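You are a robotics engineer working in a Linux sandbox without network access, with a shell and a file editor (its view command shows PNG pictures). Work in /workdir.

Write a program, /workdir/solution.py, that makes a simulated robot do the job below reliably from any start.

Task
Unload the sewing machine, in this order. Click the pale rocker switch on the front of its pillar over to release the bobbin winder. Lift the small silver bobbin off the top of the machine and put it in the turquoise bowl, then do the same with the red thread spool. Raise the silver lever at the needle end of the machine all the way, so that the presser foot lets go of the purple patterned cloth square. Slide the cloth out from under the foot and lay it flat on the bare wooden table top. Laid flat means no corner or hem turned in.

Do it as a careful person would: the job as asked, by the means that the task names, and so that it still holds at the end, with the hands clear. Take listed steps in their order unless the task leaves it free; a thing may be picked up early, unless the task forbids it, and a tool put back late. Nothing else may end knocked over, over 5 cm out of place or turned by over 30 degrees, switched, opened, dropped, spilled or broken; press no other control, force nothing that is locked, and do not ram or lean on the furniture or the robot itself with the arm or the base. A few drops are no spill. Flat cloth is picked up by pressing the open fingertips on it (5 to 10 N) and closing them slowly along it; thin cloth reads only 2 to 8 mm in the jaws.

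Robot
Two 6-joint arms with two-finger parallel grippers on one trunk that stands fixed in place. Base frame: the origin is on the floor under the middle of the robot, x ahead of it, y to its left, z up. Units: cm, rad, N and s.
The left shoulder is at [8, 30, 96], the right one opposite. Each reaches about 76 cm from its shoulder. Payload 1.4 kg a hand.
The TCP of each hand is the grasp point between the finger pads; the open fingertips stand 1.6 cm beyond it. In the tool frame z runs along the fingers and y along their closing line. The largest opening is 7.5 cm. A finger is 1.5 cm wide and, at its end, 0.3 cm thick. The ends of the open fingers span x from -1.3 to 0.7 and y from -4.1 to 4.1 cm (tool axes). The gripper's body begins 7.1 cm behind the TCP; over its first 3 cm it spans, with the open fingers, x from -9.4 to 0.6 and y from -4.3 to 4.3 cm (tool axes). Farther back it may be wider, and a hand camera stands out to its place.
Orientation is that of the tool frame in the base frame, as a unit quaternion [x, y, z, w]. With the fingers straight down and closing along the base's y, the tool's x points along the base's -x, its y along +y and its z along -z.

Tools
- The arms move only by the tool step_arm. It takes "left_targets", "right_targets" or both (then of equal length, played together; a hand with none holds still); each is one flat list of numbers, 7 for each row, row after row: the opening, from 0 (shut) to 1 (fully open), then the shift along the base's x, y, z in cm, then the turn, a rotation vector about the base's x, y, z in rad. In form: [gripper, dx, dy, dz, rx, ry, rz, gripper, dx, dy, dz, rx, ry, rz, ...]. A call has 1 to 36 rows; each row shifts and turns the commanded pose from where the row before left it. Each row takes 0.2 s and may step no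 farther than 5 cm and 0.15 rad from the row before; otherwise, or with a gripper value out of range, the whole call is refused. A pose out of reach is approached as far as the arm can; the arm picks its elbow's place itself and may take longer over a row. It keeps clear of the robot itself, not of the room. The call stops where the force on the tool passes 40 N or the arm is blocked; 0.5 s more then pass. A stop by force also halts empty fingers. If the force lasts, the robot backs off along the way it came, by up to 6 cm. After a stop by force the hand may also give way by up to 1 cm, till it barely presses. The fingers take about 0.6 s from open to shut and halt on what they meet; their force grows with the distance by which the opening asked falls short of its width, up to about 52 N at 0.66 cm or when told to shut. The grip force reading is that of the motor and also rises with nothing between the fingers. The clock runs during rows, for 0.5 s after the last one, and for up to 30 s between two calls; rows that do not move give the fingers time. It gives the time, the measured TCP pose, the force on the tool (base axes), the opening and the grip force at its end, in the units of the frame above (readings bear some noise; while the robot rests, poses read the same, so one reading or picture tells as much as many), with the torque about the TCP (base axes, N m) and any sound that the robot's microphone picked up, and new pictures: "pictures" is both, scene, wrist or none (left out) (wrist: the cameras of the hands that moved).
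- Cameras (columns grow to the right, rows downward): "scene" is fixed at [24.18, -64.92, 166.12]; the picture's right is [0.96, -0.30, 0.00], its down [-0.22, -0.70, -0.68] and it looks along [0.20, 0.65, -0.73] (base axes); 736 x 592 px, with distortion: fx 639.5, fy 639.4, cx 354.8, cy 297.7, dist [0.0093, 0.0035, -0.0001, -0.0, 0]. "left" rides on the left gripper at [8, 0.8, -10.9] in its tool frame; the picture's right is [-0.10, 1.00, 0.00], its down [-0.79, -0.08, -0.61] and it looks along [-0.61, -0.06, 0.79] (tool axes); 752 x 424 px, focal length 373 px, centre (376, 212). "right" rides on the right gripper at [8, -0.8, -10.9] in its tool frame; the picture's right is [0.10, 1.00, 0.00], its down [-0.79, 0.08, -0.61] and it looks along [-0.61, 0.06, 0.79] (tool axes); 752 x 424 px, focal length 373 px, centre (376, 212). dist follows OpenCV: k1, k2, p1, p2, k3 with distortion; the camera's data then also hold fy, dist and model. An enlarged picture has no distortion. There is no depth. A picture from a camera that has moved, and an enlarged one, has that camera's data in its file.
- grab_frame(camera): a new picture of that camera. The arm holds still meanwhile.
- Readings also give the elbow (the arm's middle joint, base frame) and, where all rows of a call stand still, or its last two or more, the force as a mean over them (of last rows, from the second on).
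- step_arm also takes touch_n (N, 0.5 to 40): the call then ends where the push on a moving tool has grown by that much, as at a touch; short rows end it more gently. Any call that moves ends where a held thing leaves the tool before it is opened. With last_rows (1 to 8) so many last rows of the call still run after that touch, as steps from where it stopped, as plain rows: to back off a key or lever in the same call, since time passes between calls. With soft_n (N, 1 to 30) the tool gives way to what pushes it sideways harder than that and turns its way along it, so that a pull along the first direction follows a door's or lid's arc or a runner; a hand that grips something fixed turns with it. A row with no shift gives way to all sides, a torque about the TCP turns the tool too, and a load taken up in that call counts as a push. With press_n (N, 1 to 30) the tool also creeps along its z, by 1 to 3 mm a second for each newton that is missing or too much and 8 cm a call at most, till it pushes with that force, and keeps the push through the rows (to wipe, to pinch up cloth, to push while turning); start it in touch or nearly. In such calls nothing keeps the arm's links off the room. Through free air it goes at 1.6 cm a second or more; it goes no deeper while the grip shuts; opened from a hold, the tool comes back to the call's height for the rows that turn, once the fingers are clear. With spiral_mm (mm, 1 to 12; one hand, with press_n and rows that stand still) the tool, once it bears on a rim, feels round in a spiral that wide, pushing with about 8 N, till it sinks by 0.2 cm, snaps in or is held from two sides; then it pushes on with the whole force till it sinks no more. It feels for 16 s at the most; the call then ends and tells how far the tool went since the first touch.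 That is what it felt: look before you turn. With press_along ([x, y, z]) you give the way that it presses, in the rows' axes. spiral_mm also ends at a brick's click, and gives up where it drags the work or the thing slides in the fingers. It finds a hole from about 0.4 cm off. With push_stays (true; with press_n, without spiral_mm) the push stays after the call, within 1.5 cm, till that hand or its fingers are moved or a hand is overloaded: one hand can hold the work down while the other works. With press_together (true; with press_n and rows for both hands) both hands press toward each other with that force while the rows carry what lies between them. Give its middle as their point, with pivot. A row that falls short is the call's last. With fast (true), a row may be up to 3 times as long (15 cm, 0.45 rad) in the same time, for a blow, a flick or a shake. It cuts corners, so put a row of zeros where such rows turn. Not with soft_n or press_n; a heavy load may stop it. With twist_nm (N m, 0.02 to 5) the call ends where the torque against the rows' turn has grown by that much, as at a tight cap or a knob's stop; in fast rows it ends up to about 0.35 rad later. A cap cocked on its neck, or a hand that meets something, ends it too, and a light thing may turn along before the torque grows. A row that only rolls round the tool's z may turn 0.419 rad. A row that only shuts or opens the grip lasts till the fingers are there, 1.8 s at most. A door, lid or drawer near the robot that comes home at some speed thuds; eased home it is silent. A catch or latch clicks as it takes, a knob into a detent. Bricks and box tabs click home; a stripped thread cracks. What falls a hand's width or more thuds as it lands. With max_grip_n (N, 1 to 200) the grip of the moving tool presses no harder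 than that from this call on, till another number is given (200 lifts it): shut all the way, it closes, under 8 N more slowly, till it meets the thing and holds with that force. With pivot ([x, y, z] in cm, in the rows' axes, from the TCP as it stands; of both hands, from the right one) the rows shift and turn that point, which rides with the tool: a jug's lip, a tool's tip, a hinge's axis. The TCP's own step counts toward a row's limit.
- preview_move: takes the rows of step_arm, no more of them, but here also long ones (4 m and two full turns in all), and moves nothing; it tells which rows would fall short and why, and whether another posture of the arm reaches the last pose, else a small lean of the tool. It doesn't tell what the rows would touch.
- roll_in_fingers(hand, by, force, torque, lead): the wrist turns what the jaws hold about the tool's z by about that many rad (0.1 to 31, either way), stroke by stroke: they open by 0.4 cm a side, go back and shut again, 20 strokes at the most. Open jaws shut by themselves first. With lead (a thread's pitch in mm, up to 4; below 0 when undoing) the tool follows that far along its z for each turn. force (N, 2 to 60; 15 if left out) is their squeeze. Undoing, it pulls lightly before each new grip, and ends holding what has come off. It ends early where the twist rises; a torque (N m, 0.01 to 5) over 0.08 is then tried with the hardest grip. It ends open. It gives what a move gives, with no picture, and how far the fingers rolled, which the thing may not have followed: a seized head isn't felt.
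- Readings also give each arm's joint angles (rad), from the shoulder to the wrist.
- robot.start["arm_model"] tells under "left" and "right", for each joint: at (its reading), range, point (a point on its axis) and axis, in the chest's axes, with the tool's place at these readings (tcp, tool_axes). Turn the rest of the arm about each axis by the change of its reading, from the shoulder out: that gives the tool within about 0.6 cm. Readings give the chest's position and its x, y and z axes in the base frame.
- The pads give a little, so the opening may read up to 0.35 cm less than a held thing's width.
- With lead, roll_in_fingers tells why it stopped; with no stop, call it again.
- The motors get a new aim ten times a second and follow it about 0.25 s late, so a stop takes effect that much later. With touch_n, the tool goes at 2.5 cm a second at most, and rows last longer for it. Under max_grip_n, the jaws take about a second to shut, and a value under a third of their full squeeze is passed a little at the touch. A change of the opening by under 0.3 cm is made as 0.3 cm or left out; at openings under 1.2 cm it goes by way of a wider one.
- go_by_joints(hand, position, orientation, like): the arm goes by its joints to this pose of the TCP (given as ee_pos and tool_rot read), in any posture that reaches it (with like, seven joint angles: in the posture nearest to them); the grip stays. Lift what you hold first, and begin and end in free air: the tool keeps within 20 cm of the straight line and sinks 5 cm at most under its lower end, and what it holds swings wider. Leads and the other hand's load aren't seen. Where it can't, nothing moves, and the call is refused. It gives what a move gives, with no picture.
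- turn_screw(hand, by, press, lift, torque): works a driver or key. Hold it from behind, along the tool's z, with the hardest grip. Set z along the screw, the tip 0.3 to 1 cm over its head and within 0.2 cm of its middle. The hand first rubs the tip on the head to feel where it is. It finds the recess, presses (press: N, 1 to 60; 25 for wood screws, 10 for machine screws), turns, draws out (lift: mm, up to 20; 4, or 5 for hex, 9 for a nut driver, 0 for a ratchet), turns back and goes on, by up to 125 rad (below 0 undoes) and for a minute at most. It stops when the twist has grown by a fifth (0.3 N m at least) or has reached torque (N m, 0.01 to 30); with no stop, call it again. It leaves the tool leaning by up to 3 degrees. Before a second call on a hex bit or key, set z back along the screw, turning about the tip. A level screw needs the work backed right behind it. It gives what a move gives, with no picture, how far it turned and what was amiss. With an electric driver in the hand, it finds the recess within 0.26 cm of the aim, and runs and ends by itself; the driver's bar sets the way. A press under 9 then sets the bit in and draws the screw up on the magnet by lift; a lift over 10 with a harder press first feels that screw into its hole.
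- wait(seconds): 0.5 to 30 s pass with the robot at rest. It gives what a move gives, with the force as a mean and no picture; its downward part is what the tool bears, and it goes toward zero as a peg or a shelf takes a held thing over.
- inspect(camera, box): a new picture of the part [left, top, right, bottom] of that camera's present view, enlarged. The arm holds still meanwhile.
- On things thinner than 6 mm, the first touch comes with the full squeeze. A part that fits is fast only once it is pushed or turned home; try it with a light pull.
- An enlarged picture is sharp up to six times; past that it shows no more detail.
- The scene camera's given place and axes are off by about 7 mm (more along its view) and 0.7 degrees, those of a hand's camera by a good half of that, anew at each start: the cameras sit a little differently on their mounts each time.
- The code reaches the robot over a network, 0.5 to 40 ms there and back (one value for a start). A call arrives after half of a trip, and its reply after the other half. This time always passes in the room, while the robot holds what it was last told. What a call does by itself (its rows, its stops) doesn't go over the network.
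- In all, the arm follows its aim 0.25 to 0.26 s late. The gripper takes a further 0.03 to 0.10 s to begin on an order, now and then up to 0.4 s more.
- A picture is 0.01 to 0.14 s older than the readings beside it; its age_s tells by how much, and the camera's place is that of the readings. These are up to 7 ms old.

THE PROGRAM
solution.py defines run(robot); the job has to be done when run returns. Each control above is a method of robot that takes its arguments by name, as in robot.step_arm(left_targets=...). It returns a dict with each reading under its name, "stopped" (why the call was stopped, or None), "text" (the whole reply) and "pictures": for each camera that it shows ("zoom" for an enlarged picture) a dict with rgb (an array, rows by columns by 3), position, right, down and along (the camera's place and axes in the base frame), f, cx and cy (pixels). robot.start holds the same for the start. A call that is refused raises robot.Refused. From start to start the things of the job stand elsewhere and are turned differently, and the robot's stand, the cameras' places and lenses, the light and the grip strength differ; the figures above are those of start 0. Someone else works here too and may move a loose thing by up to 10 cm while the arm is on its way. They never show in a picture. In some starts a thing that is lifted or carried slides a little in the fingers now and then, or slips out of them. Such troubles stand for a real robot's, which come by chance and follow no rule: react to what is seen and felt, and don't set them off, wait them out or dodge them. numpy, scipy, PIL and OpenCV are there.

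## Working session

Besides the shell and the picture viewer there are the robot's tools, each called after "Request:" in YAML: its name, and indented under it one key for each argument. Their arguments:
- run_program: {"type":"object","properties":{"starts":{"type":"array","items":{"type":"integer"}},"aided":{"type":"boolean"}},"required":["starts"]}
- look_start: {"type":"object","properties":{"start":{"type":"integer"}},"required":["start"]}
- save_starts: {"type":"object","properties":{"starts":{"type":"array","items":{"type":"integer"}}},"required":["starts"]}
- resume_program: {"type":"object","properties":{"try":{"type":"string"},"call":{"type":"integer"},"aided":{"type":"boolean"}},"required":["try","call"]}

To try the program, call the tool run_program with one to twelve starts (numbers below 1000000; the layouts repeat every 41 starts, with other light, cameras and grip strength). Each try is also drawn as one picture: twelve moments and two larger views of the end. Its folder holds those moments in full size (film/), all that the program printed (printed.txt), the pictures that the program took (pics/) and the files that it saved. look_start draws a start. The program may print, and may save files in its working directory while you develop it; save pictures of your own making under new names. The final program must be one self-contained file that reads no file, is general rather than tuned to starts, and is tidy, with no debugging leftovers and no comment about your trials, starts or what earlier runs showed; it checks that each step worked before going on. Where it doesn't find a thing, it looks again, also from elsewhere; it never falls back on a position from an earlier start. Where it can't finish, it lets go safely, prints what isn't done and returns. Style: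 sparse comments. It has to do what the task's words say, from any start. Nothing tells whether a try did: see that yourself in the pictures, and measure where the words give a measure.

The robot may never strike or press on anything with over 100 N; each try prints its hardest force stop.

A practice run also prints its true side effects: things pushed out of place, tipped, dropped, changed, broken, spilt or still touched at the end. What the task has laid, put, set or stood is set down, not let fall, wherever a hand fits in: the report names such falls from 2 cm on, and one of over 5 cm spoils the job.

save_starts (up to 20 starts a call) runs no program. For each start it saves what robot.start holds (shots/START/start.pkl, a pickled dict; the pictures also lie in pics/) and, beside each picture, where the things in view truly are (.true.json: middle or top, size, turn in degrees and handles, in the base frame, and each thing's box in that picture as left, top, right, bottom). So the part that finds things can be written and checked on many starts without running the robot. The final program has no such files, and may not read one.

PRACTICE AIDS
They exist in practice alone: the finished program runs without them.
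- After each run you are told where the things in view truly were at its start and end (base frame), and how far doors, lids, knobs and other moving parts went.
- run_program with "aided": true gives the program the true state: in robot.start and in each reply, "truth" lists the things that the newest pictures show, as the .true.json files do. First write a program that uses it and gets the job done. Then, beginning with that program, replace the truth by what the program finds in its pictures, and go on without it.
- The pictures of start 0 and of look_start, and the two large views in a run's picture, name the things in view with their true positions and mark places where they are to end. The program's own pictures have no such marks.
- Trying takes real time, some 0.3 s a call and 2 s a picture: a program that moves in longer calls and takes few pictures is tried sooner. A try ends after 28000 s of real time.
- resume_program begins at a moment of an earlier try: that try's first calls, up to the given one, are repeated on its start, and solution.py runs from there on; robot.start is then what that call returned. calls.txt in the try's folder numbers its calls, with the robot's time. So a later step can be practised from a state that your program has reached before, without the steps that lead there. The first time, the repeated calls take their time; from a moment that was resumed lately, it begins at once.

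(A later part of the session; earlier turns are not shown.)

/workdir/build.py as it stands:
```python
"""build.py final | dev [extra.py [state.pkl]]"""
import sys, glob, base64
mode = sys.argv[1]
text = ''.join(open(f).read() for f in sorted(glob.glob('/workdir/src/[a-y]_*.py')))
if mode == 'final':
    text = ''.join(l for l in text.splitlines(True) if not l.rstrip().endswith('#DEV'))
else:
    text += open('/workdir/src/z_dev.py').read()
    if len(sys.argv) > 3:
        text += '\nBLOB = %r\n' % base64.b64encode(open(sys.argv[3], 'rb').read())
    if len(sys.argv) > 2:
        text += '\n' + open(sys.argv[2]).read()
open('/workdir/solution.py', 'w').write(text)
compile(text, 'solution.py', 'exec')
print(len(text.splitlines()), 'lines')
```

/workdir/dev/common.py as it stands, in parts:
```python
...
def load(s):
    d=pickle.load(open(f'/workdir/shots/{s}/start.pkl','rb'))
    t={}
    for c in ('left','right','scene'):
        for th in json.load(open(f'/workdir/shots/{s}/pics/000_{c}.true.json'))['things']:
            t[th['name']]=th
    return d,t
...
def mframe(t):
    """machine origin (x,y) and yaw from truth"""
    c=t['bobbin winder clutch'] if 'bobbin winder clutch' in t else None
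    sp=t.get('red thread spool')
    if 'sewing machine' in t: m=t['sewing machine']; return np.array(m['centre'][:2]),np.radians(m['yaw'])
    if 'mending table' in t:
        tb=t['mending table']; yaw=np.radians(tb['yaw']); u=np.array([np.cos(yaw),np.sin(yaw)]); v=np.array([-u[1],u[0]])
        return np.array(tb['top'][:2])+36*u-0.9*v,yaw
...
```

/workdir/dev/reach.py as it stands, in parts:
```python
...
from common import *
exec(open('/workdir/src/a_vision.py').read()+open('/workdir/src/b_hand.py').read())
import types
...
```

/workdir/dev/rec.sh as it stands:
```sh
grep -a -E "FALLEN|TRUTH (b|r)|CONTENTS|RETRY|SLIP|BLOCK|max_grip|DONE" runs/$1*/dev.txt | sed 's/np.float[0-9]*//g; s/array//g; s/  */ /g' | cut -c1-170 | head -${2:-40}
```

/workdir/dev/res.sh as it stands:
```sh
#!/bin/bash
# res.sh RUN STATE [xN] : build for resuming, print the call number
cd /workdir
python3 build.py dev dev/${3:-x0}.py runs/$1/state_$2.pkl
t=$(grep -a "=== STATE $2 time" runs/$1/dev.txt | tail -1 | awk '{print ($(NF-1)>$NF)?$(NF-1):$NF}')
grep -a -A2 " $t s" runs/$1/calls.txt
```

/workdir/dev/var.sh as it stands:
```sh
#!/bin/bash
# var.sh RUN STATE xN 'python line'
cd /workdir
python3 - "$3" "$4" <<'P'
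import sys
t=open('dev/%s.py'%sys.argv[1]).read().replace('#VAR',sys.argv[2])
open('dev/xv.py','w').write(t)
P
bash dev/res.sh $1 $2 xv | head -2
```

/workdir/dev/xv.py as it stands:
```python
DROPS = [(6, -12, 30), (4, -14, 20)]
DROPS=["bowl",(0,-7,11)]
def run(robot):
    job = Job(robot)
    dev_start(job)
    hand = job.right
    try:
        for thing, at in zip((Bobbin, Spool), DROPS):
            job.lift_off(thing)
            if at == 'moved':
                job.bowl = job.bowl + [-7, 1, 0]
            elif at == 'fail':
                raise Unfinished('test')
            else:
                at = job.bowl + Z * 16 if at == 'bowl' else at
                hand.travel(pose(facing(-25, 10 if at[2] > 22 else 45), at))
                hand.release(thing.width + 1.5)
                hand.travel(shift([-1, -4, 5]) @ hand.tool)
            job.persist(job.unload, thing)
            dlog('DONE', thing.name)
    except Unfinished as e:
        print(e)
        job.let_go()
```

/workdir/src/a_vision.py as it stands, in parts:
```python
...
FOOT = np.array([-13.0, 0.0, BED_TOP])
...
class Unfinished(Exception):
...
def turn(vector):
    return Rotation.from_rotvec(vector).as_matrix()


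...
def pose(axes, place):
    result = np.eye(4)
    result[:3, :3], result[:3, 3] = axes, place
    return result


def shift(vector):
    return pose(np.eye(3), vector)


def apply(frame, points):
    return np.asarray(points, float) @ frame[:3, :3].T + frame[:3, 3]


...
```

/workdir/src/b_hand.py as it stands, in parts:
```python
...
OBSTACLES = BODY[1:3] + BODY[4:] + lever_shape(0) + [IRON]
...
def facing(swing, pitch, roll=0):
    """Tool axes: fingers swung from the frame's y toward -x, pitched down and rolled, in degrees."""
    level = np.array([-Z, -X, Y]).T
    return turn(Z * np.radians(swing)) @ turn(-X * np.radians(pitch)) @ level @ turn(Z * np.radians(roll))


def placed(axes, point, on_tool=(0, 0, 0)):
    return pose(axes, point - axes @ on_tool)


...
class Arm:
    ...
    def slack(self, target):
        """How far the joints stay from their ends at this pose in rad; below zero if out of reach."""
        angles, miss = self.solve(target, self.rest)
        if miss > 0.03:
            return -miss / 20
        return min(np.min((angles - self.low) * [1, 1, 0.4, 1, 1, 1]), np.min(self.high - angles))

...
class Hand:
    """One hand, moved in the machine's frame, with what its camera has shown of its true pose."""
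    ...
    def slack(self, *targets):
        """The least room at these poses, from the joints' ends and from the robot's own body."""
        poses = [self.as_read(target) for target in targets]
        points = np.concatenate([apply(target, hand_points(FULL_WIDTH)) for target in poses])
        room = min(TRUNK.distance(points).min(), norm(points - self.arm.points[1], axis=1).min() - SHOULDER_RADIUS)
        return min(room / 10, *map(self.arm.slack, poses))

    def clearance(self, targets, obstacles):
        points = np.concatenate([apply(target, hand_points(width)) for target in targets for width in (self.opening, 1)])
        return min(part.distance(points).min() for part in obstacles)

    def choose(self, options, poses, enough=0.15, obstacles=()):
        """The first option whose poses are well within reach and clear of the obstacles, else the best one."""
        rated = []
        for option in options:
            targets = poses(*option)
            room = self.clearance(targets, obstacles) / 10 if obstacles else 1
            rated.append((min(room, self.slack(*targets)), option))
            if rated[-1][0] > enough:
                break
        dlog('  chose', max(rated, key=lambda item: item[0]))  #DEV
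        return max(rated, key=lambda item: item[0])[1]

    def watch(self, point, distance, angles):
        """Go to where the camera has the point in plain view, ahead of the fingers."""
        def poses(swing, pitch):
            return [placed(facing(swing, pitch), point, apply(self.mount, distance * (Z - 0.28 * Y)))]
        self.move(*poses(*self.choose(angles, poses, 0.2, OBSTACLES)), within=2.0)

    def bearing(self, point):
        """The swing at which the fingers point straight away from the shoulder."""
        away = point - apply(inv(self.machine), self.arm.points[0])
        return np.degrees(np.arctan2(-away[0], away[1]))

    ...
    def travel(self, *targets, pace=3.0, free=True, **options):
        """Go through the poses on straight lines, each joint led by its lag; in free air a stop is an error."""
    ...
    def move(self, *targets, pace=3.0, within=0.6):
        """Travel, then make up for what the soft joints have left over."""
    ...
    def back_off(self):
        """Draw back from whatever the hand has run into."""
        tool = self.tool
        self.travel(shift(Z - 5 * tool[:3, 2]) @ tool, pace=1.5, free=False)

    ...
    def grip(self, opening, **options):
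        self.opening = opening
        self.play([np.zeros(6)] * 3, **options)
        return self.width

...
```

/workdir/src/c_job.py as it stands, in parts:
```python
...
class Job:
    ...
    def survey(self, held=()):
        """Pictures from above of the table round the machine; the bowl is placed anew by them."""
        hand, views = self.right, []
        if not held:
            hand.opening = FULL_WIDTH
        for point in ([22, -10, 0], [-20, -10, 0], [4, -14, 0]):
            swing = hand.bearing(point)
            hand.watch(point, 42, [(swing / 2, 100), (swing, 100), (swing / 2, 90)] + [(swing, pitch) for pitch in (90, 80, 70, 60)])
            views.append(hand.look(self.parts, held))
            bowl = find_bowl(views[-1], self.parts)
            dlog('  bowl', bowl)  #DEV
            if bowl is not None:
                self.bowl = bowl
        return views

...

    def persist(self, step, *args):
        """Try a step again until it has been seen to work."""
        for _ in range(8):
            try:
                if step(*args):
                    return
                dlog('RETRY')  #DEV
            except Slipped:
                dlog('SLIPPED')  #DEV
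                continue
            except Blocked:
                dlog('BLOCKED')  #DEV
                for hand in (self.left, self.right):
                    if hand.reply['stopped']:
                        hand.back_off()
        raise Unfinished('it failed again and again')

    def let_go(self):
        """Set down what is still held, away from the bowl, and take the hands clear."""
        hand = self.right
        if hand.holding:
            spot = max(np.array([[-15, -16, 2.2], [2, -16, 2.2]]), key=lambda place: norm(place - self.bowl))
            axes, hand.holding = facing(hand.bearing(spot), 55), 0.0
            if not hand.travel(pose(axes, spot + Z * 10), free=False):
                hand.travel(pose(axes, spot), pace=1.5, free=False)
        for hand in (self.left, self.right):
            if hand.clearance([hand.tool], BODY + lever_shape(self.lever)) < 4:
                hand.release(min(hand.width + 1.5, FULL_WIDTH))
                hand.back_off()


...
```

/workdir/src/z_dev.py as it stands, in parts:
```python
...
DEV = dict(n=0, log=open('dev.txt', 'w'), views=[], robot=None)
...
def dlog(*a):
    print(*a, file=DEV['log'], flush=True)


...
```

```bash
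cd /workdir; n=$(grep -a -n "FALLEN" runs/044_start108/dev.txt | sed -n 2p | cut -d: -f1); sed -n "$((n-6)),$((n+22))p" runs/044_start108/dev.txt | grep -a -v "err " | cut -c1-230
```

```text
  bowl [  7.12 -21.36  -0.  ]
  chose (np.float64(0.3115976077392024), (np.float64(-39.61388733211148), 70))
t137.8 r 8 d [ 12.16 -12.48  -0.19] 24  -> [ -6.88 -28.26  24.64] pitch 70 w 7.5 g 0.0 F [-0.84  0.58  0.6 ] 
  look v27 q 0.96 moved [-0.12  0.13 -0.  ] joints [ 0.6  0.4 -0.  -1.9  2.4 -3.8] at [ -7.03 -28.12  24.62]
  bowl [  7.01 -21.4    0.  ]
  FALLEN [(np.float32(0.72593015), array([ 19.57, -14.62,   0.  ])), (np.float32(0.6920756), array([ 20.12, -14.52,   0.  ])), (np.float32(0.51731473), array([ 19.99, -16.42,   0.  ]))]
  TRUTH red thread spool [ 19.94 -14.14   1.5 ] {'tilt': 90} 
  TRUTH turquoise bowl [  6.86 -21.43   2.5 ] {'tilt': 0} 
  chose (np.float64(-0.948207957410211), (np.float64(-49.78684000448338), 45))
t143.2 r 12 d [ 23.35  -9.17 -14.78] 28  -> [ 15.6  -18.     9.39] pitch 46 w 6.8 g 0.1 F [ 6.01  5.3  -1.9 ] 
t144.9 r 6 d [ -2.31   0.65 -12.8 ] 11  -> [ 15.22 -18.25   0.46] pitch 51 w 6.78 g 0.1 F [3.37 3.28 5.6 ] 
t146.7 r 6 d [-1.51  0.16 -2.6 ] 4  -> [ 15.78 -17.68   1.5 ] pitch 49 w 6.8 g 0.1 F [ 0.92 -0.08 11.3 ] 
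t147.7 r 5 d [-2.33  0.09 -3.59] 6  -> [ 16.22 -17.54   3.28] pitch 48 w 6.78 g 0.1 F [-3.12 -0.67 18.3 ] 
   TEXT ['right hand out of reach, approached as far as the arm can: row 2 (row 2: the arm is stretched; short by 1.4 cm and 0.035 rad)']
  look v29 q 0.00 moved [0. 0. 0.] joints [ 0.6  0.4 -0.  -1.9  2.4 -3.8] at [ 16.26 -17.61   3.26]
t148.5 r 4 d [-2.19  0.39 -4.57] 6  -> [ 15.06 -18.56   0.26] pitch 52 w 6.78 g 0.0 F [-2.07 -1.46 16.5 ] 
   TEXT ['right hand out of reach, approached as far as the arm can: row 1 (row 1: the arm is stretched; short by 1.0 cm and 0.017 rad)']
  look v30 q 0.00 moved [0. 0. 0.] joints [ 0.6  0.4 -0.  -1.9  2.4 -3.8] at [ 15.06 -18.56   0.26]
t149.3 r 7 d [-0.04  0.28 -1.59] 1  -> [ 15.48 -18.1    1.24] pitch 51 w 6.78 g 0.0 F [-3.51 -3.56 24.1 ] 
   TEXT ['right hand out of reach, approached as far as the arm can: row 1 (row 1: the arm is stretched; short by 1.0 cm and 0.017 rad)']
  look v31 q 0.00 moved [0. 0. 0.] joints [ 0.6  0.4 -0.  -1.9  2.4 -3.8] at [ 15.49 -18.1    1.24]
t150.7 r 5 d [-1.08  0.28 -3.12] 3  -> [ 15.84 -17.77   1.54] pitch 49 w 6.8 g 0.1 F [-2.78 -1.87  2.8 ] stopped in row 2 (right hand): the arm was blocked (hand on something outside); the commanded pose is now the measured one
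```

View /workdir/runs/044_start108/film.png

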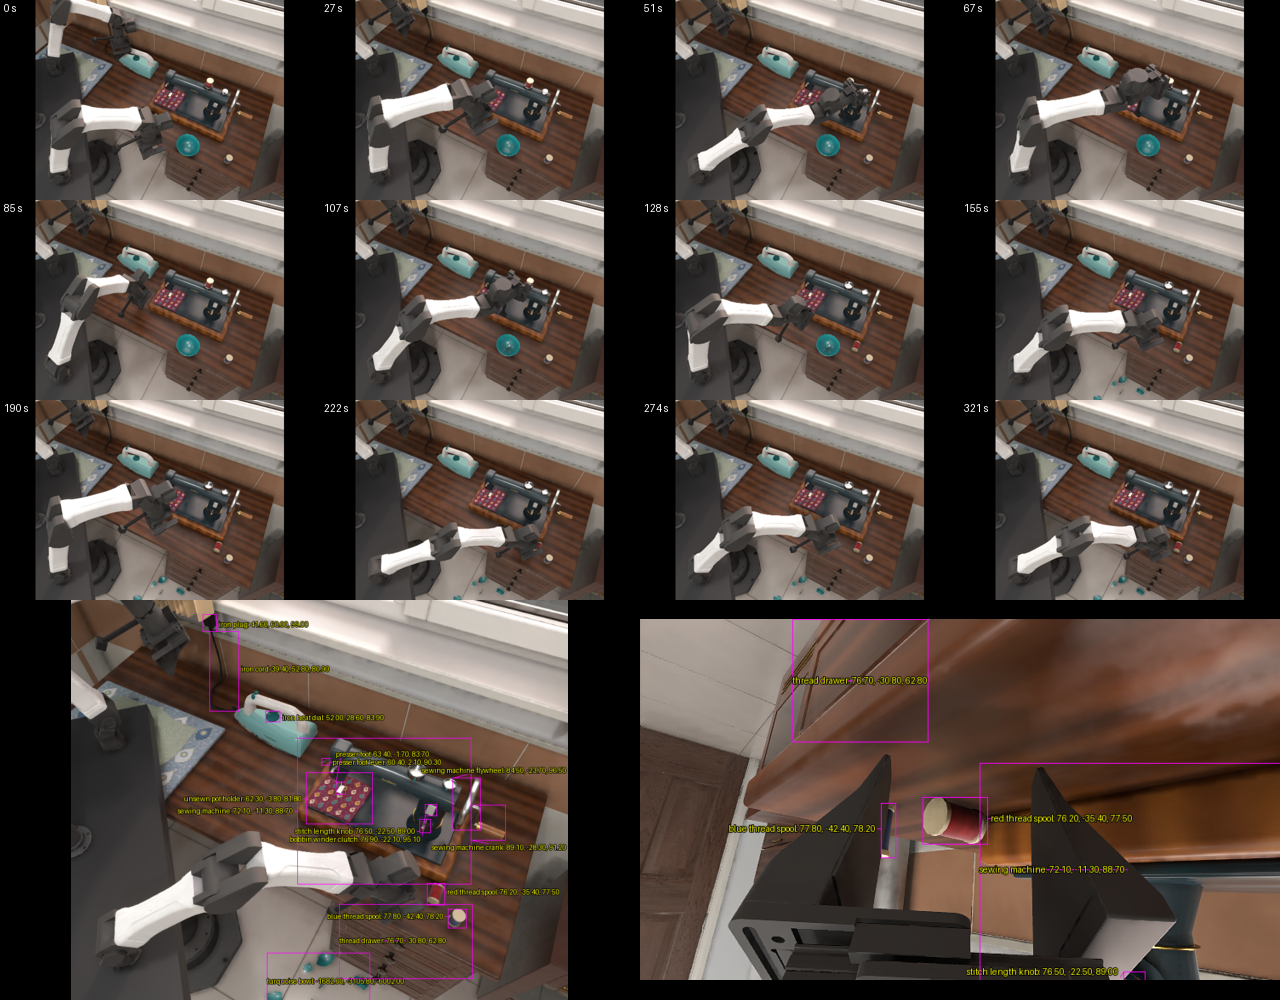

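```bash
cd /workdir; grep -a -H "chose" runs/0{28,29,30,31,32,33,34,35,36,37,38}_*/dev.txt | sed 's/np.float64//g; s/[(),]/ /g; s/runs.//; s/.dev.txt://' | sort -k3 -g | head -24 | cut -c1-100
```

```text
037_start105  chose   -0.46085224838638006    -30  65  
036_start9  chose   -0.18950079678463502    -70  60  
030_start40  chose   -0.059482165741414586    -28  -5  
030_start30  chose   -0.011558409850033303    -45  65  
037_start108  chose   -0.010907099954697689    -60  65  
032_start10  chose   0.005320689013890956    -15  85  
032_start7  chose   0.04370937686962897    -30  85  
032_start11  chose   0.045824820384120946    -30  80  
032_start11  chose   0.04891378260178292    -30  80  
032_start11  chose   0.053690235618209625    -30  80  
032_start11  chose   0.06162934342650028    -45  75  
032_start10  chose   0.07172057471421667    -30  85  
032_start2  chose   0.07848238773480887    -15  85  
032_start2  chose   0.08706586479996119    -15  85  
032_start5  chose   0.0890341619884083    -15  85  
032_start7  chose   0.09081585743799003    -15  85  
037_start105  chose   0.10307894281025609    -35  0  
032_start3  chose   0.11198328083085123    -15  85  
037_start104  chose   0.12378604441587253    -50  25  
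032_start7  chose   0.12385871021296353    -30  75  
033_start9  chose   0.12553867542281488    -50  25  
030_start23  chose   0.1271137044200139    -35  5  
030_start1  chose   0.12736198053442846    -28  -5  
034_start9  chose   0.1278601871359359    -50  25  
```

```bash
cd /workdir; for r in 037_start105 037_start108; do n=$(grep -a -n "chose (np.float64(-" runs/$r/dev.txt | head -1 | cut -d: -f1); sed -n "$((n-5)),$((n+12))p" runs/$r/dev.txt | grep -a -v "err " | cut -c1-210; echo; done
```

```text
=== STATE 6 time 143.3 2.8
t144.5 l 3 d [0. 0. 0.] 0  -> [-52.96 -36.68  29.49] pitch 71 w 7.49 g 0.0 F [0.7 0.4 0.3] 
t146.1 l 3 d [0. 0. 0.] 0  -> [-52.92 -36.68  29.49] pitch 71 w 2.48 g 0.1 F [-1.1  0.9  0.8] 
  mount v33 q 0.69 [-0.28 -0.13 -0.37] [-0.02 -0.05  0.09]
  chose (np.float64(-0.46085224838638006), (-30, 65))
t150.6 l 18 d [ 21.79 -30.35 -14.45] 41  -> [-22.71 -14.63  15.78] pitch 78 w 7.49 g 0.0 F [0.6 0.4 0.2] 
t152.1 l 5 d [-0.25 -0.14 -0.6 ] 1  -> [-22.49 -15.05  15.39] pitch 79 w 7.49 g 0.1 F [-2.81 -2.79  0.5 ] 
t153.7 l 5 d [0.52 0.03 0.91] 2  -> [-22.41 -14.73  15.97] pitch 78 w 7.49 g 0.0 F [-0.9 -1.   0.6] 
t155.2 l 5 d [-0.39  0.12 -0.82] 2  -> [-22.39 -14.82  15.42] pitch 79 w 7.49 g 0.0 F [0.2 0.2 0.2] 
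t156.8 l 5 d [0.13 0.02 0.47] 1  -> [-22.46 -14.83  16.07] pitch 78 w 7.49 g 0.0 F [-1.61 -2.49  1.8 ] 
t158.4 l 5 d [ 0.18 -0.1  -0.61] 0  -> [-22.47 -14.89  13.66] pitch 81 w 7.49 g 0.1 F [ 2.11  2.49 -2.2 ] 

=== STATE 6 time 142.6 2.8
t143.8 l 3 d [0. 0. 0.] 0  -> [-63.78   0.34  29.74] pitch 70 w 7.5 g 0.0 F [-0.36 -0.21 -0.1 ] 
t145.3 l 3 d [0. 0. 0.] 0  -> [-63.76   0.32  29.74] pitch 70 w 2.52 g 0.1 F [1.22 1.61 0.4 ] 
  mount v35 q 0.80 [ 0.27 -0.25 -0.18] [0.05 0.04 0.09]
  chose (np.float64(-0.010907099954697689), (-60, 65))
t149.4 l 16 d [ 23.79 -31.9   -7.91] 25  -> [-24.62  -5.87  22.01] pitch 65 w 7.5 g 0.0 F [-1.14 -0.83  0.7 ] 
t150.5 l 3 d [0. 0. 0.] 0  -> [-24.62  -5.87  22.01] pitch 65 w 7.5 g 0.0 F [-0.64 -0.49 -0.7 ] 
t152.1 l 3 d [0. 0. 0.] 0  -> [-24.72  -5.88  20.91] pitch 67 w 2.52 g 0.1 F [ 4.19  1.57 -0.5 ] 
  mount v37 q 0.67 [ 0.27 -0.25 -0.19] [0.02 0.05 0.08]
t153.8 l 3 d [0. 0. 0.] 0  -> [-24.66  -5.92  21.77] pitch 66 w 7.48 g 0.1 F [ 0.49 -0.08 -0.2 ] 
  look v38 q 0.90 moved [-0.84  0.36 -0.73] joints [-0.1  0.4  0.3  0.3 -0.1 -0.2] at [-25.5   -5.56  21.04]
  CLOTH [[-19.3, -8.2, 6.0], [-6.6, -8.2, 6.2], [-7.5, 4.9, 6.2], [-18.7, 4.2, 6.2]] sides [12.37 12.72 13.2  11.23] spot [-15.03  -5.14   6.2 ]
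  chose (np.float64(0.13437087859959992), (-50, 25))
  chose (np.float64(0.6206060890285444), (-75, 58))
t157.0 l 12 d [  5.47  -6.78 -10.48] 44  -> [-17.16  -6.81  10.74] pitch 24 w 3.98 g 0.0 F [-5.39 -1.06  0.5 ] 
```

```bash
cd /workdir; cat > dev/t32.py <<'E'
from lib import *
import types
def hands(s):
    d,t=load(s); o,yaw=mframe(t); r=types.SimpleNamespace(start=d)
    H={k:Hand(r,k) for k in('left','right')}
    for h in H.values(): h.machine=pose(turn(Z*yaw),np.r_[o,76])
    return H,t
LAY=[0,1,4,6,8,27,40,23,30]
def rate(h,point,dist,angles):
    out=[]
    for a in angles:
        T=[placed(facing(*a), point, apply(h.mount, dist * (Z - 0.28 * Y)))]
        out.append((min(h.clearance(T,OBSTACLES)/10,h.slack(*T)),a))
        if out[-1][0]>0.2: break
    return max(out)
if __name__=='__main__':
  for s in LAY:
    H,t=hands(s); h=H['left']
    print(s,h.machine[:2,3])
    for point in (FOOT,np.array([-13,-2,6]),[-24,-4,2],[-31,-3,0.7],[-36,-8,0],[-24,-12,0]):
        print('   ',np.array(point),' '.join('%5.2f %-10s'%rate(h,np.array(point,float),36,[(sw + more, pitch) for pitch in (85, 75, 65) for more in (0, -15)]) for sw in (-30,-10,-45,0,-20)))
E
python3 dev/t32.py
```

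```text
0 [65.1 -4.2]
    [-13.    0.    5.5]  0.38 (-45, 65)   0.05 (-25, 65)   0.38 (-45, 65)  -0.32 (-15, 65)   0.26 (-35, 65) 
    [-13  -2   6]  0.36 (-45, 65)  -0.02 (-25, 65)   0.36 (-45, 65)  -0.38 (-15, 65)   0.22 (-35, 65) 
    [-24  -4   2]  0.26 (-30, 75)   0.22 (-25, 75)   0.35 (-45, 75)   0.26 (-15, 65)   0.29 (-35, 75) 
    [-31.   -3.    0.7]  0.37 (-30, 75)   0.25 (-10, 75)   0.21 (-60, 85)   0.28 (-15, 75)   0.31 (-20, 75) 
    [-36  -8   0]  0.22 (-30, 85)   0.22 (-25, 85)   0.24 (-45, 85)   0.20 (-15, 85)   0.21 (-20, 85) 
    [-24 -12   0]  0.28 (-30, 75)   0.24 (-25, 75)   0.39 (-45, 75)   0.20 (-15, 65)   0.32 (-35, 75) 
1 [ 72.1 -11.3]
    [-13.    0.    5.5] -0.38 (-45, 65)  -1.00 (-25, 65)   0.11 (-60, 65)  -1.29 (-15, 65)  -0.70 (-35, 65) 
    [-13  -2   6] -0.39 (-45, 65)  -1.02 (-25, 65)   0.11 (-60, 65)  -1.31 (-15, 65)  -0.72 (-35, 65) 
    [-24  -4   2]  0.32 (-30, 65)   0.22 (-25, 65)   0.25 (-60, 75)  -0.08 (-15, 65)   0.40 (-35, 65) 
    [-31.   -3.    0.7]  0.28 (-30, 75)   0.23 (-25, 75)   0.37 (-45, 75)   0.28 (-15, 65)   0.31 (-35, 75) 
    [-36  -8   0]  0.34 (-30, 75)   0.30 (-25, 75)   0.42 (-45, 75)   0.22 (-15, 75)   0.26 (-20, 75) 
    [-24 -12   0]  0.22 (-45, 75)   0.17 (-25, 65)   0.22 (-45, 75)  -0.33 (-15, 65)   0.37 (-35, 65) 
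4 [58.  -4.2]
    [-13.    0.    5.5]  0.24 (-30, 65)   0.16 (-25, 65)   0.43 (-45, 65)  -0.08 (-15, 65)   0.31 (-35, 65) 
    [-13  -2   6]  0.39 (-45, 65)   0.10 (-25, 65)   0.39 (-45, 65)  -0.21 (-15, 65)   0.26 (-35, 65) 
    [-24  -4   2]  0.27 (-30, 75)   0.24 (-25, 75)   0.34 (-45, 75)   0.22 (-15, 65)   0.20 (-20, 75) 
    [-31.   -3.    0.7]  0.21 (-45, 85)   0.22 (-10, 75)   0.21 (-45, 85)   0.25 (-15, 75)   0.20 (-35, 85) 
    [-36  -8   0]  0.23 (-30, 75)   0.22 (-25, 75)   0.21 (-60, 85)   0.19 (-15, 75)   0.21 (-20, 75) 
    [-24 -12   0]  0.20 (-45, 85)   0.24 (-25, 75)   0.20 (-45, 85)   0.16 (-15, 75)   0.20 (-20, 75) 
6 [65.1  2.8]
    [-13.    0.    5.5]  0.34 (-30, 65)   0.27 (-25, 65)   0.48 (-45, 65)   0.08 (-15, 65)   0.40 (-35, 65) 
    [-13  -2   6]  0.30 (-30, 65)   0.23 (-25, 65)   0.46 (-45, 65)   0.04 (-15, 65)   0.37 (-35, 65) 
    [-24  -4   2]  0.33 (-30, 75)   0.20 (-10, 75)   0.39 (-45, 75)   0.24 (-15, 75)   0.28 (-20, 75) 
    [-31.   -3.    0.7]  0.21 (-30, 85)   0.32 (-10, 75)   0.22 (-45, 85)   0.26 (0, 75)     0.21 (-35, 85) 
    [-36  -8   0]  0.23 (-30, 85)   0.21 (-10, 85)   0.24 (-45, 85)   0.22 (-15, 85)   0.22 (-20, 85) 
    [-24 -12   0]  0.21 (-45, 85)   0.23 (-10, 75)   0.21 (-45, 85)   0.26 (-15, 75)   0.30 (-20, 75) 
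8 [58.   2.8]
    [-13.    0.    5.5]  0.20 (-45, 75)   0.30 (-25, 65)   0.20 (-45, 75)   0.16 (-15, 65)   0.23 (-20, 65) 
    [-13  -2   6]  0.31 (-30, 65)   0.25 (-25, 65)   0.23 (-60, 75)   0.11 (-15, 65)   0.37 (-35, 65) 
    [-24  -4   2]  0.31 (-30, 75)   0.21 (-10, 75)   0.36 (-45, 75)   0.23 (-15, 75)   0.26 (-20, 75) 
    [-31.   -3.    0.7]  0.20 (-30, 85)   0.26 (-10, 75)   0.21 (-45, 85)   0.22 (0, 75)     0.21 (-35, 85) 
    [-36  -8   0]  0.16 (-30, 75)   0.18 (-25, 75)   0.20 (-60, 75)   0.17 (-15, 75)   0.17 (-20, 75) 
    [-24 -12   0]  0.21 (-30, 85)   0.20 (-25, 85)   0.23 (-45, 85)   0.24 (-15, 75)   0.22 (-35, 85) 
27 [ 65.1 -11.3]
    [-13.    0.    5.5]  0.22 (-45, 65)  -0.48 (-25, 65)   0.22 (-45, 65)  -0.85 (-15, 65)  -0.16 (-35, 65) 
    [-13  -2   6]  0.17 (-45, 65)  -0.55 (-25, 65)   0.33 (-60, 65)  -0.90 (-15, 65)  -0.18 (-35, 65) 
    [-24  -4   2]  0.27 (-45, 75)   0.26 (-25, 65)   0.27 (-45, 75)   0.07 (-15, 65)   0.41 (-35, 65) 
    [-31.   -3.    0.7]  0.31 (-30, 75)   0.27 (-25, 75)   0.39 (-45, 75)   0.26 (-15, 65)   0.23 (-20, 75) 
    [-36  -8   0]  0.22 (-45, 85)   0.28 (-25, 75)   0.22 (-45, 85)   0.22 (-15, 75)   0.21 (-35, 85) 
    [-24 -12   0]  0.29 (-45, 75)   0.18 (-25, 65)   0.29 (-45, 75)  -0.05 (-15, 65)   0.35 (-35, 65) 
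40 [72.22 -4.19]
    [-13.    0.    5.5]  0.21 (-45, 65)  -0.45 (-25, 65)   0.21 (-45, 65)  -0.82 (-15, 65)  -0.04 (-35, 65) 
    [-13  -2   6]  0.20 (-45, 65)  -0.46 (-25, 65)   0.20 (-45, 65)  -0.83 (-15, 65)  -0.08 (-35, 65) 
    [-24  -4   2]  0.29 (-45, 75)   0.40 (-25, 65)   0.29 (-45, 75)   0.24 (-15, 65)   0.23 (-35, 75) 
    [-31.   -3.    0.7]  0.37 (-30, 75)   0.22 (-10, 75)   0.43 (-45, 75)   0.26 (-15, 75)   0.30 (-20, 75) 
    [-36  -8   0]  0.21 (-30, 85)   0.28 (-10, 75)   0.23 (-45, 85)   0.21 (0, 75)     0.21 (-35, 85) 
    [-24 -12   0]  0.24 (-30, 75)   0.37 (-25, 65)   0.36 (-45, 75)   0.20 (-15, 65)   0.29 (-35, 75) 
23 [ 63. -19.]
    [-13.    0.    5.5] -0.04 (-30, 65)  -0.09 (-25, 65)  -0.33 (-45, 65)  -0.34 (-15, 65)  -0.07 (-35, 65) 
    [-13  -2   6]  0.14 (-30, 65)   0.13 (-25, 65)   0.07 (-45, 65)  -0.03 (-15, 65)   0.14 (-35, 65) 
    [-24  -4   2]  0.46 (-30, 65)   0.44 (-10, 65)   0.41 (-45, 65)   0.40 (0, 65)     0.46 (-20, 65) 
    [-31.   -3.    0.7]  0.22 (-30, 75)   0.24 (-10, 75)   0.43 (-45, 65)   0.20 (0, 75)     0.25 (-20, 75) 
    [-36  -8   0]  0.40 (-30, 75)   0.43 (-10, 75)   0.31 (-45, 75)   0.41 (0, 75)     0.42 (-20, 75) 
    [-24 -12   0]  0.41 (-30, 75)   0.38 (-10, 75)   0.38 (-45, 75)   0.32 (0, 75)     0.41 (-20, 75) 
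30 [ 53.1 -39. ]
    [-13.    0.    5.5] -1.08 (-45, 65)  -1.27 (-25, 65)  -1.08 (-45, 65)  -1.44 (-15, 65)  -1.14 (-35, 65) 
    [-13  -2   6] -0.96 (-45, 65)  -1.17 (-25, 65)  -0.96 (-45, 65)  -1.36 (-15, 65)  -1.03 (-35, 65) 
    [-24  -4   2]  0.33 (-30, 65)   0.30 (-25, 65)   0.36 (-45, 65)   0.21 (-15, 65)   0.27 (-20, 65) 
    [-31.   -3.    0.7]  0.47 (-30, 65)   0.38 (-10, 65)   0.48 (-45, 65)   0.29 (0, 65)     0.44 (-20, 65) 
    [-36  -8   0]  0.41 (-30, 75)   0.32 (-10, 75)   0.41 (-45, 75)   0.24 (0, 75)     0.37 (-20, 75) 
    [-24 -12   0]  0.25 (-45, 75)   0.33 (-10, 65)   0.25 (-45, 75)   0.37 (-15, 65)   0.22 (-35, 75) 
```

```bash
cd /workdir; cat > dev/t33.py <<'E'
from t32 import *
for s in (1,27,23,30):
    H,t=hands(s); h=H['left']
    print(s,h.machine[:2,3],'bearing',h.bearing(FOOT))
    for dist in (30,36,42):
      for pitch in (65,58,50):
        print('   ',dist,pitch,' '.join('%5.2f'%rate(h,np.array([-13,-2,6.]),dist,[(sw,pitch)])[0] for sw in (0,-15,-30,-45,-60,-75)))
E
python3 dev/t33.py
```

```text
1 [ 72.1 -11.3] bearing -74.42333331055208
    30 65 -1.63 -1.32 -1.00 -0.69 -0.34 -0.10
    30 58 -1.59 -1.17 -0.68  0.16  0.30  0.33
    30 50 -1.54 -1.00  0.08  0.36  0.47  0.50
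    36 65 -1.72 -1.31 -0.87 -0.39  0.11  0.17
    36 58 -1.67 -1.15 -0.48  0.24  0.37  0.41
    36 50 -1.64 -0.97  0.13  0.42  0.54  0.58
    42 65 -1.85 -1.38 -0.86 -0.29  0.13  0.22
    42 58 -1.81 -1.21 -0.45  0.27  0.41  0.46
    42 50 -1.78 -1.04  0.05  0.45  0.59  0.63
27 [ 65.1 -11.3] bearing -77.75483734307673
    30 65 -1.20 -0.81 -0.33  0.18  0.29  0.33
    30 58 -1.17 -0.65  0.13  0.35  0.44  0.40
    30 50 -1.16 -0.47  0.29  0.47  0.56  0.51
    36 65 -1.36 -0.90 -0.35  0.17  0.33  0.37
    36 58 -1.34 -0.75  0.02  0.37  0.49  0.53
    36 50 -1.34 -0.60  0.28  0.50  0.63  0.68
    42 65 -1.56 -1.07 -0.51  0.01  0.26  0.34
    42 58 -1.55 -0.93 -0.37  0.31  0.50  0.56
    42 50 -1.55 -0.80  0.06  0.50  0.65  0.71
23 [ 63. -19.] bearing -32.272996443024354
    30 65 -0.81 -0.56 -0.27 -0.46 -0.76 -1.06
    30 58  0.06  0.26  0.31  0.29  0.16 -0.73
    30 50  0.32  0.45  0.49  0.47  0.37  0.12
    36 65 -0.55 -0.03  0.14  0.07 -0.47 -0.94
    36 58  0.18  0.35  0.40  0.37  0.24 -0.52
    36 50  0.38  0.52  0.57  0.54  0.43  0.16
    42 65 -0.44  0.07  0.21  0.12 -0.34 -0.92
    42 58  0.21  0.39  0.45  0.41  0.27 -0.47
    42 50  0.41  0.57  0.63  0.59  0.46  0.15
30 [ 53.1 -39. ] bearing -49.93472003530113
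    30 65 -1.80 -1.58 -1.42 -1.33 -1.36 -1.48
    30 58 -1.62 -1.30 -1.04 -0.56 -0.65 -1.12
    30 50 -1.42 -0.68  0.21  0.30  0.29  0.14
    36 65 -1.68 -1.36 -1.09 -0.96 -1.00 -1.20
    36 58 -1.47 -0.99 -0.30  0.15  0.12 -0.70
    36 50 -1.23 -0.10  0.34  0.42  0.41  0.28
    42 65 -1.63 -1.20 -0.83 -0.63 -0.69 -0.99
    42 58 -1.39 -0.74  0.13  0.27  0.24 -0.28
    42 50 -1.11  0.13  0.41  0.50  0.49  0.35
```

```bash
cd /workdir; python3 - <<'E'
p='src/b_hand.py'; t=open(p).read()
t=t.replace('''        dlog('  chose', max(rated, key=lambda item: item[0]))  #DEV
        return max(rated, key=lambda item: item[0])[1]
''','''        room, option = max(rated, key=lambda item: item[0])
        dlog('  chose %.2f' % room, np.round(option, 1))  #DEV
        if room < -0.1:
            raise Unfinished('the hand cannot get there')
        return option
''')
t=t.replace('''        self.move(*poses(*self.choose(angles, poses, 0.2, OBSTACLES)), within=2.0)
''','''        angles = angles + [(self.bearing(point), pitch) for pitch in (70, 60, 50, 42)]
        self.move(*poses(*self.choose(angles, poses, 0.2, OBSTACLES)), within=2.0)
''')
open(p,'w').write(t)
p='src/c_job.py'; t=open(p).read()
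t=t.replace("[(swing / 2, 100), (swing, 100), (swing / 2, 90)] + [(swing, pitch) for pitch in (90, 80, 70, 60)])","[(swing / 2, 100), (swing, 100), (swing / 2, 90), (swing, 90), (swing, 80)])")
t=t.replace("for pitch in (85, 75, 65) for more in (0, -15)])","for pitch in (85, 75, 65, 55) for more in (0, -15)])")
a=t.index("    def persist(self"); b=t.index("    def let_go(self")
t=t[:a]+'''    def persist(self, step, *args):
        """Try a step again until it has been seen to work."""
        blocks = 0
        for _ in range(8):
            try:
                if step(*args):
                    return
                dlog('RETRY')  #DEV
            except Slipped:
                dlog('SLIPPED')  #DEV
                continue
            except Blocked:
                dlog('BLOCKED')  #DEV
                for hand in (self.left, self.right):
                    if hand.reply['stopped']:
                        hand.back_off()
                blocks += 1
                if blocks > 1:
                    raise Unfinished('something is in the way')
        raise Unfinished('it failed again and again')

'''+t[b:]
open(p,'w').write(t)
E
bash dev/var.sh 037_start101 3 x11 'DROPS=["bowl",(0,-7,11)]'
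```

```text
1486 lines
29 41.9 s step_arm
```

Request:
resume_program:
  try: "037_start101"
  call: 29
  aided: true

```text
start 101: the program ran to its end; ended at 127 s after 66 calls; force stops 0; side effects: bobbin was dropped, not set down; bobbin was let fall 14 cm into its place; picture: runs/045_start101/film.png
truly, at the start (base frame, cm): bobbin winder clutch middle [62.8, -15.0, 95.0], turned to 16.0 degrees (shut 0.0, open 16.0); bobbin middle [66.8, -13.1, 101.2], turned -135.0 degrees; turquoise bowl middle [44.1, -19.2, 78.5], turned -91.0 degrees; red thread spool middle [61.5, -7.8, 102.4], turned -135.0 degrees; presser foot lever middle [46.3, 9.1, 90.3], turned to 50.0 degrees (shut 0.0, open 50.0); unsewn pot holder middle [48.2, 3.2, 81.8], its own corners [[38.8, 3.6, 81.9], [47.7, -5.6, 81.8], [57.2, 2.8, 81.8], [48.4, 12.0, 81.8]], 100% lying open; mending table top [33.2, 21.9, 76.0], turned -45.0 degrees; iron heat dial middle [37.8, 35.7, 83.9], turned to 0.0 degrees (shut 0.0, open 270.0); iron middle [36.8, 36.8, 83.6], turned -45.0 degrees; blue thread spool middle [63.6, -35.4, 78.2], turned -135.0 degrees; stitch length knob middle [62.4, -15.4, 89.0], turned to 0.0 degrees (shut 0.0, open 180.0); iron cord middle [25.3, 59.9, 80.9]; presser foot middle [49.2, 5.4, 83.7], slid to 1.2 (shut 0.0, open 1.2); sewing machine middle [58.0, -4.2, 88.7], turned -45.0 degrees; thread tension knob middle [45.7, 2.6, 94.5], turned to 0.0 degrees (shut 0.0, open 240.0); sewing machine flywheel middle [70.4, -16.6, 96.5], turned to -0.0 degrees (shut 0.0, open 360.0)
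truly, at the end (base frame, cm): bobbin winder clutch middle [62.8, -15.0, 95.1], turned to 0.0 degrees (shut 0.0, open 16.0); bobbin middle [43.0, -17.9, 77.4], turned -143.0 degrees; turquoise bowl middle [44.2, -19.2, 78.5], turned -91.0 degrees; red thread spool middle [44.4, -19.2, 77.9], turned 127.0 degrees; presser foot lever middle [46.3, 9.1, 90.3], turned to 50.0 degrees (shut 0.0, open 50.0); unsewn pot holder middle [48.2, 3.2, 81.8], its own corners [[38.8, 3.6, 81.9], [47.7, -5.6, 81.8], [57.2, 2.8, 81.8], [48.4, 12.0, 81.8]], 100% lying open; mending table top [33.2, 21.9, 76.0], turned -45.0 degrees; stitch length knob middle [62.4, -15.4, 89.0], turned to 0.0 degrees (shut 0.0, open 180.0); sewing machine middle [58.0, -4.2, 88.7], turned -45.0 degrees; thread tension knob middle [45.7, 2.6, 94.5], turned to 0.0 degrees (shut 0.0, open 240.0); iron heat dial middle [37.8, 35.7, 83.9], turned to 0.0 degrees (shut 0.0, open 270.0); presser foot middle [49.2, 5.4, 83.7], slid to 1.2 (shut 0.0, open 1.2); blue thread spool middle [63.6, -35.4, 78.2], turned -135.0 degrees; iron middle [36.8, 36.8, 83.6], turned -45.0 degrees; sewing machine flywheel middle [70.4, -16.6, 96.5], turned to 0.0 degrees (shut 0.0, open 360.0); thread drawer middle [62.5, -23.8, 62.8], slid to 0.0 (shut 0.0, open 32.8)
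truly, parts that move: bobbin winder clutch turns from 0 (shut) to 16 (open) degrees: 16 at the start, -0 to 16 on the way, 0 at the end; presser foot lever turns from 0 (shut) to 50 (open) degrees: 50 at the start, 50 to 50 on the way, 50 at the end; iron heat dial turns from 0 (shut) to 270 (open) degrees: 0 at the start, 0 to 0 on the way, 0 at the end; stitch length knob turns from 0 (shut) to 180 (open) degrees: 0 at the start, 0 to 0 on the way, 0 at the end; presser foot slides from 0 (shut) to 12 (open) mm: 12 at the start, 12 to 12 on the way, 12 at the end; thread tension knob turns from 0 (shut) to 240 (open) degrees: 0 at the start, 0 to 0 on the way, 0 at the end; sewing machine flywheel turns from 0 (shut) to 360 (open) degrees: -0 at the start, -0 to -0 on the way, 0 at the end; thread drawer slides from 0 (shut) to 328 (open) mm: 0 at the start, 0 to 0 on the way, 0 at the end
```

```bash
cd /workdir; bash dev/rec.sh 045; grep -a chose runs/045*/dev.txt | tr '\n' ' '; bash dev/var.sh 037_start106 3 x11 'DROPS=["moved","fail"]'
```

```text
t54.2 r 3 d [0. 0. 0.] 0 {'max_grip_n': 25} -> [12.34 -0.39 26.1 ] pitch 7 w 1.99 g 22.2 F [ 0.21 -0.92 0.4 ] 
 TRUTH bobbin [13.01 0.71 29.7 ] {'tilt': 6} 
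 CONTENTS ((1.2503197808887438), (0.0))
DONE bobbin
t81.9 r 3 d [0. 0. 0.] 0 {'max_grip_n': 25} -> [ 4.8 -0.38 26.94] pitch 7 w 2.86 g 22.2 F [-0.5 -1.63 0.6 ] 
 TRUTH red thread spool [ 5.23 0.57 32. ] {'tilt': 2} 
 CONTENTS ((1.1408160754175354), (0.0))
 FALLEN [((1.0282209), ([ 0.32, -6.35, 5.5 ])), ((0.7113595), ([-0.11, -6.42, 5.5 ])), ((0.76384383), ([ 0.32, -5.62, 5.5 ]))]
 TRUTH red thread spool [ 0.35 -5.73 7. ] {'tilt': 90} 
t114.9 r 3 d [0. 0. 0.] 0 {'max_grip_n': 25} -> [ 0.42 -6.84 7.33] pitch 54 w 2.88 g 22.4 F [-0.22 -4.88 0.9 ] 
 TRUTH red thread spool [ 0.99 -20.22 1.9 ] {'tilt': 90} 
 CONTENTS ((1.6788574586231797), (11.49039627949022))
DONE spool
  chose 0.52 [-20   5   0]   chose 0.62 [-31.  70.]   chose 0.59 [-20   5   0]   chose 0.62 [-31.1  70. ]   chose 0.33 [-43.2  70. ]   chose 0.45 [ 1. 70.]   chose 0.45 [-30.2  70. ]   chose 0.01 [ 2.6 55. ]   chose 0.61 [-31.  70.] 1486 lines
26 37.8 s step_arm
```

Request:
resume_program:
  try: "037_start106"
  call: 26
  aided: true

```text
start 106: the program ran to its end; ended at 98 s after 50 calls; force stops 0; side effects: none; picture: runs/046_start106/film.png
truly, at the start (base frame, cm): bobbin winder clutch middle [62.8, -15.0, 95.0], turned to 16.0 degrees (shut 0.0, open 16.0); bobbin middle [66.8, -13.1, 101.2], turned -135.0 degrees; turquoise bowl middle [49.9, -24.5, 78.5], turned -140.0 degrees; red thread spool middle [61.5, -7.8, 102.4], turned -135.0 degrees; presser foot lever middle [46.3, 9.1, 90.3], turned to 50.0 degrees (shut 0.0, open 50.0); unsewn pot holder middle [48.2, 3.2, 81.8], its own corners [[38.8, 3.6, 81.9], [47.7, -5.6, 81.8], [57.2, 2.8, 81.8], [48.4, 12.0, 81.8]], 100% lying open; mending table top [33.2, 21.9, 76.0], turned -45.0 degrees; iron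 heat dial middle [37.8, 35.7, 83.9], turned to 0.0 degrees (shut 0.0, open 270.0); iron middle [36.8, 36.8, 83.6], turned -45.0 degrees; blue thread spool middle [63.6, -35.4, 78.2], turned -135.0 degrees; stitch length knob middle [62.4, -15.4, 89.0], turned to 0.0 degrees (shut 0.0, open 180.0); presser foot middle [49.2, 5.4, 83.7], slid to 1.2 (shut 0.0, open 1.2); iron cord middle [25.3, 59.9, 80.9]; thread tension knob middle [45.7, 2.6, 94.5], turned to 0.0 degrees (shut 0.0, open 240.0); sewing machine middle [58.0, -4.2, 88.7], turned -45.0 degrees; sewing machine flywheel middle [70.4, -16.6, 96.5], turned to -0.0 degrees (shut 0.0, open 360.0)
truly, at the end (base frame, cm): bobbin winder clutch middle [62.8, -15.0, 95.1], turned to 0.0 degrees (shut 0.0, open 16.0); bobbin middle [50.6, -24.4, 77.4], turned -86.0 degrees; turquoise bowl middle [49.9, -24.5, 78.5], turned -140.0 degrees; red thread spool middle [36.2, -5.1, 77.5], turned -49.0 degrees; presser foot lever middle [46.3, 9.1, 90.3], turned to 50.0 degrees (shut 0.0, open 50.0); unsewn pot holder middle [48.2, 3.2, 81.8], its own corners [[38.8, 3.6, 81.9], [47.7, -5.6, 81.8], [57.2, 2.8, 81.8], [48.4, 12.0, 81.8]], 100% lying open; mending table top [33.2, 21.9, 76.0], turned -45.0 degrees; thread tension knob middle [45.7, 2.6, 94.5], turned to 0.0 degrees (shut 0.0, open 240.0); presser foot middle [49.2, 5.4, 83.7], slid to 1.2 (shut 0.0, open 1.2); iron heat dial middle [37.8, 35.7, 83.9], turned to 0.0 degrees (shut 0.0, open 270.0); sewing machine middle [58.0, -4.2, 88.7], turned -45.0 degrees; iron middle [36.8, 36.8, 83.6], turned -45.0 degrees; stitch length knob middle [62.4, -15.4, 89.0], turned to 0.0 degrees (shut 0.0, open 180.0); iron plug middle [27.4, 67.0, 99.0], turned -45.0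 degrees; iron cord middle [25.3, 59.9, 80.9]; sewing machine flywheel middle [70.4, -16.6, 96.5], turned to 0.0 degrees (shut 0.0, open 360.0)
truly, parts that move: bobbin winder clutch turns from 0 (shut) to 16 (open) degrees: 16 at the start, -0 to 16 on the way, 0 at the end; presser foot lever turns from 0 (shut) to 50 (open) degrees: 50 at the start, 50 to 50 on the way, 50 at the end; iron heat dial turns from 0 (shut) to 270 (open) degrees: 0 at the start, 0 to 0 on the way, 0 at the end; stitch length knob turns from 0 (shut) to 180 (open) degrees: 0 at the start, 0 to 0 on the way, 0 at the end; presser foot slides from 0 (shut) to 12 (open) mm: 12 at the start, 12 to 12 on the way, 12 at the end; thread tension knob turns from 0 (shut) to 240 (open) degrees: 0 at the start, 0 to 0 on the way, 0 at the end; sewing machine flywheel turns from 0 (shut) to 360 (open) degrees: -0 at the start, -0 to -0 on the way, 0 at the end; thread drawer slides from 0 (shut) to 328 (open) mm: 0 at the start, 0 to 0 on the way, 0 at the end
test
```

```bash
cd /workdir; bash dev/rec.sh 046; grep -a -E "bowl|turq" runs/046*/dev.txt | cut -c1-80 | tr '\n' ';'; echo; grep -a -v "err " runs/046*/dev.txt | tail -6 | cut -c1-170
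```

```text
t49.6 r 3 d [0. 0. 0.] 0 {'max_grip_n': 25} -> [12.4 -0.35 25.92] pitch 8 w 1.98 g 22.8 F [-1.28 -2.4 0.5 ] 
 TRUTH bobbin [12.87 0.57 29.5 ] {'tilt': 5} 
RETRY
 TRUTH bobbin [ 9.05 -19.52 1.4 ] {'tilt': 90} 
 CONTENTS ((0.771167449471985), (0.0))
DONE bobbin
t83.8 r 3 d [0. 0. 0.] 0 {'max_grip_n': 25} -> [ 4.78 -0.04 26.72] pitch 6 w 2.86 g 21.7 F [0.57 0.14 0.6 ] 
 TRUTH red thread spool [ 5.16 0.49 31.5 ] {'tilt': 5} 
  bowl [  8.79 -20.11  -0.  ];  bowl [  8.79 -20.19   0.  ];  turquoise 0.9505848218333485;  bowl [  8.8 -20.2   0. ];  turquoise 0.9487915955079439;  bowl None;  turquoise 0.8911322847348255;  TRUTH turquoise bowl [  8.63 -20.08   2.5 ] {'tilt': 0} ;  bowl after [  8.69 -20.19   0.  ];  turquoise 0.9538508557457213;
  TRUTH red thread spool [ 5.16  0.49 31.5 ] {'tilt': 5} 
t89.2 r 7 d [-10.77  -6.13  -1.61] 11  -> [  1.9  -11.13  31.71] pitch 8 w 2.86 g 22.2 F [0.86 3.25 0.4 ] 
t92.0 r 11 d [-16.04   8.27 -18.15] 49  -> [-15.37 -16.31  12.86] pitch 55 w 2.86 g 21.9 F [ 0.06 -2.9  -0.4 ] 
t94.5 r 10 d [ -0.08  -0.35 -10.11] 0  -> [-15.24 -16.59   2.87] pitch 55 w 2.86 g 21.9 F [-0.57  0.    1.9 ] 
t95.9 r 3 d [0. 0. 0.] 0  -> [-15.25 -16.6    2.78] pitch 55 w 4.36 g 0.1 F [-0.43 -1.13  1.2 ] 
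t97.6 r 6 d [-2.83 -2.11  6.18] 1  -> [-15.61 -19.76   8.63] pitch 54 w 4.36 g 0.1 F [ 0.3   3.82 -0.8 ] 
```

```bash
cd /workdir; cat > dev/x12.py <<'E'
K = 1
#VAR
COUNT = [0]
def dev_cloth(job):
    COUNT[0] += 1
    if COUNT[0] == K:
        hand = job.left
        hand.grip(2)
        hand.travel(shift(Z * 2.5) @ hand.tool, free=False)
        hand.grip(0)
        dlog('FAKE SLIP')
E
cat dev/cl.sh; bash dev/res.sh 037_start105 6 x12
```

```text
#!/bin/bash
d=$(ls -d /workdir/runs/* | tail -1); echo $d
grep -a -E "TRUTH unsewn|FLAT|chose" $d/dev.txt | tail -${1:-8} | sed "s/TRUTH unsewn pot holder//; s/'lies_open'://; s/'top_z'://" | cut -c1-170
1474 lines
99 143.3 s step_arm
100 144.5 s step_arm
101 144.5 s grab_frame
```

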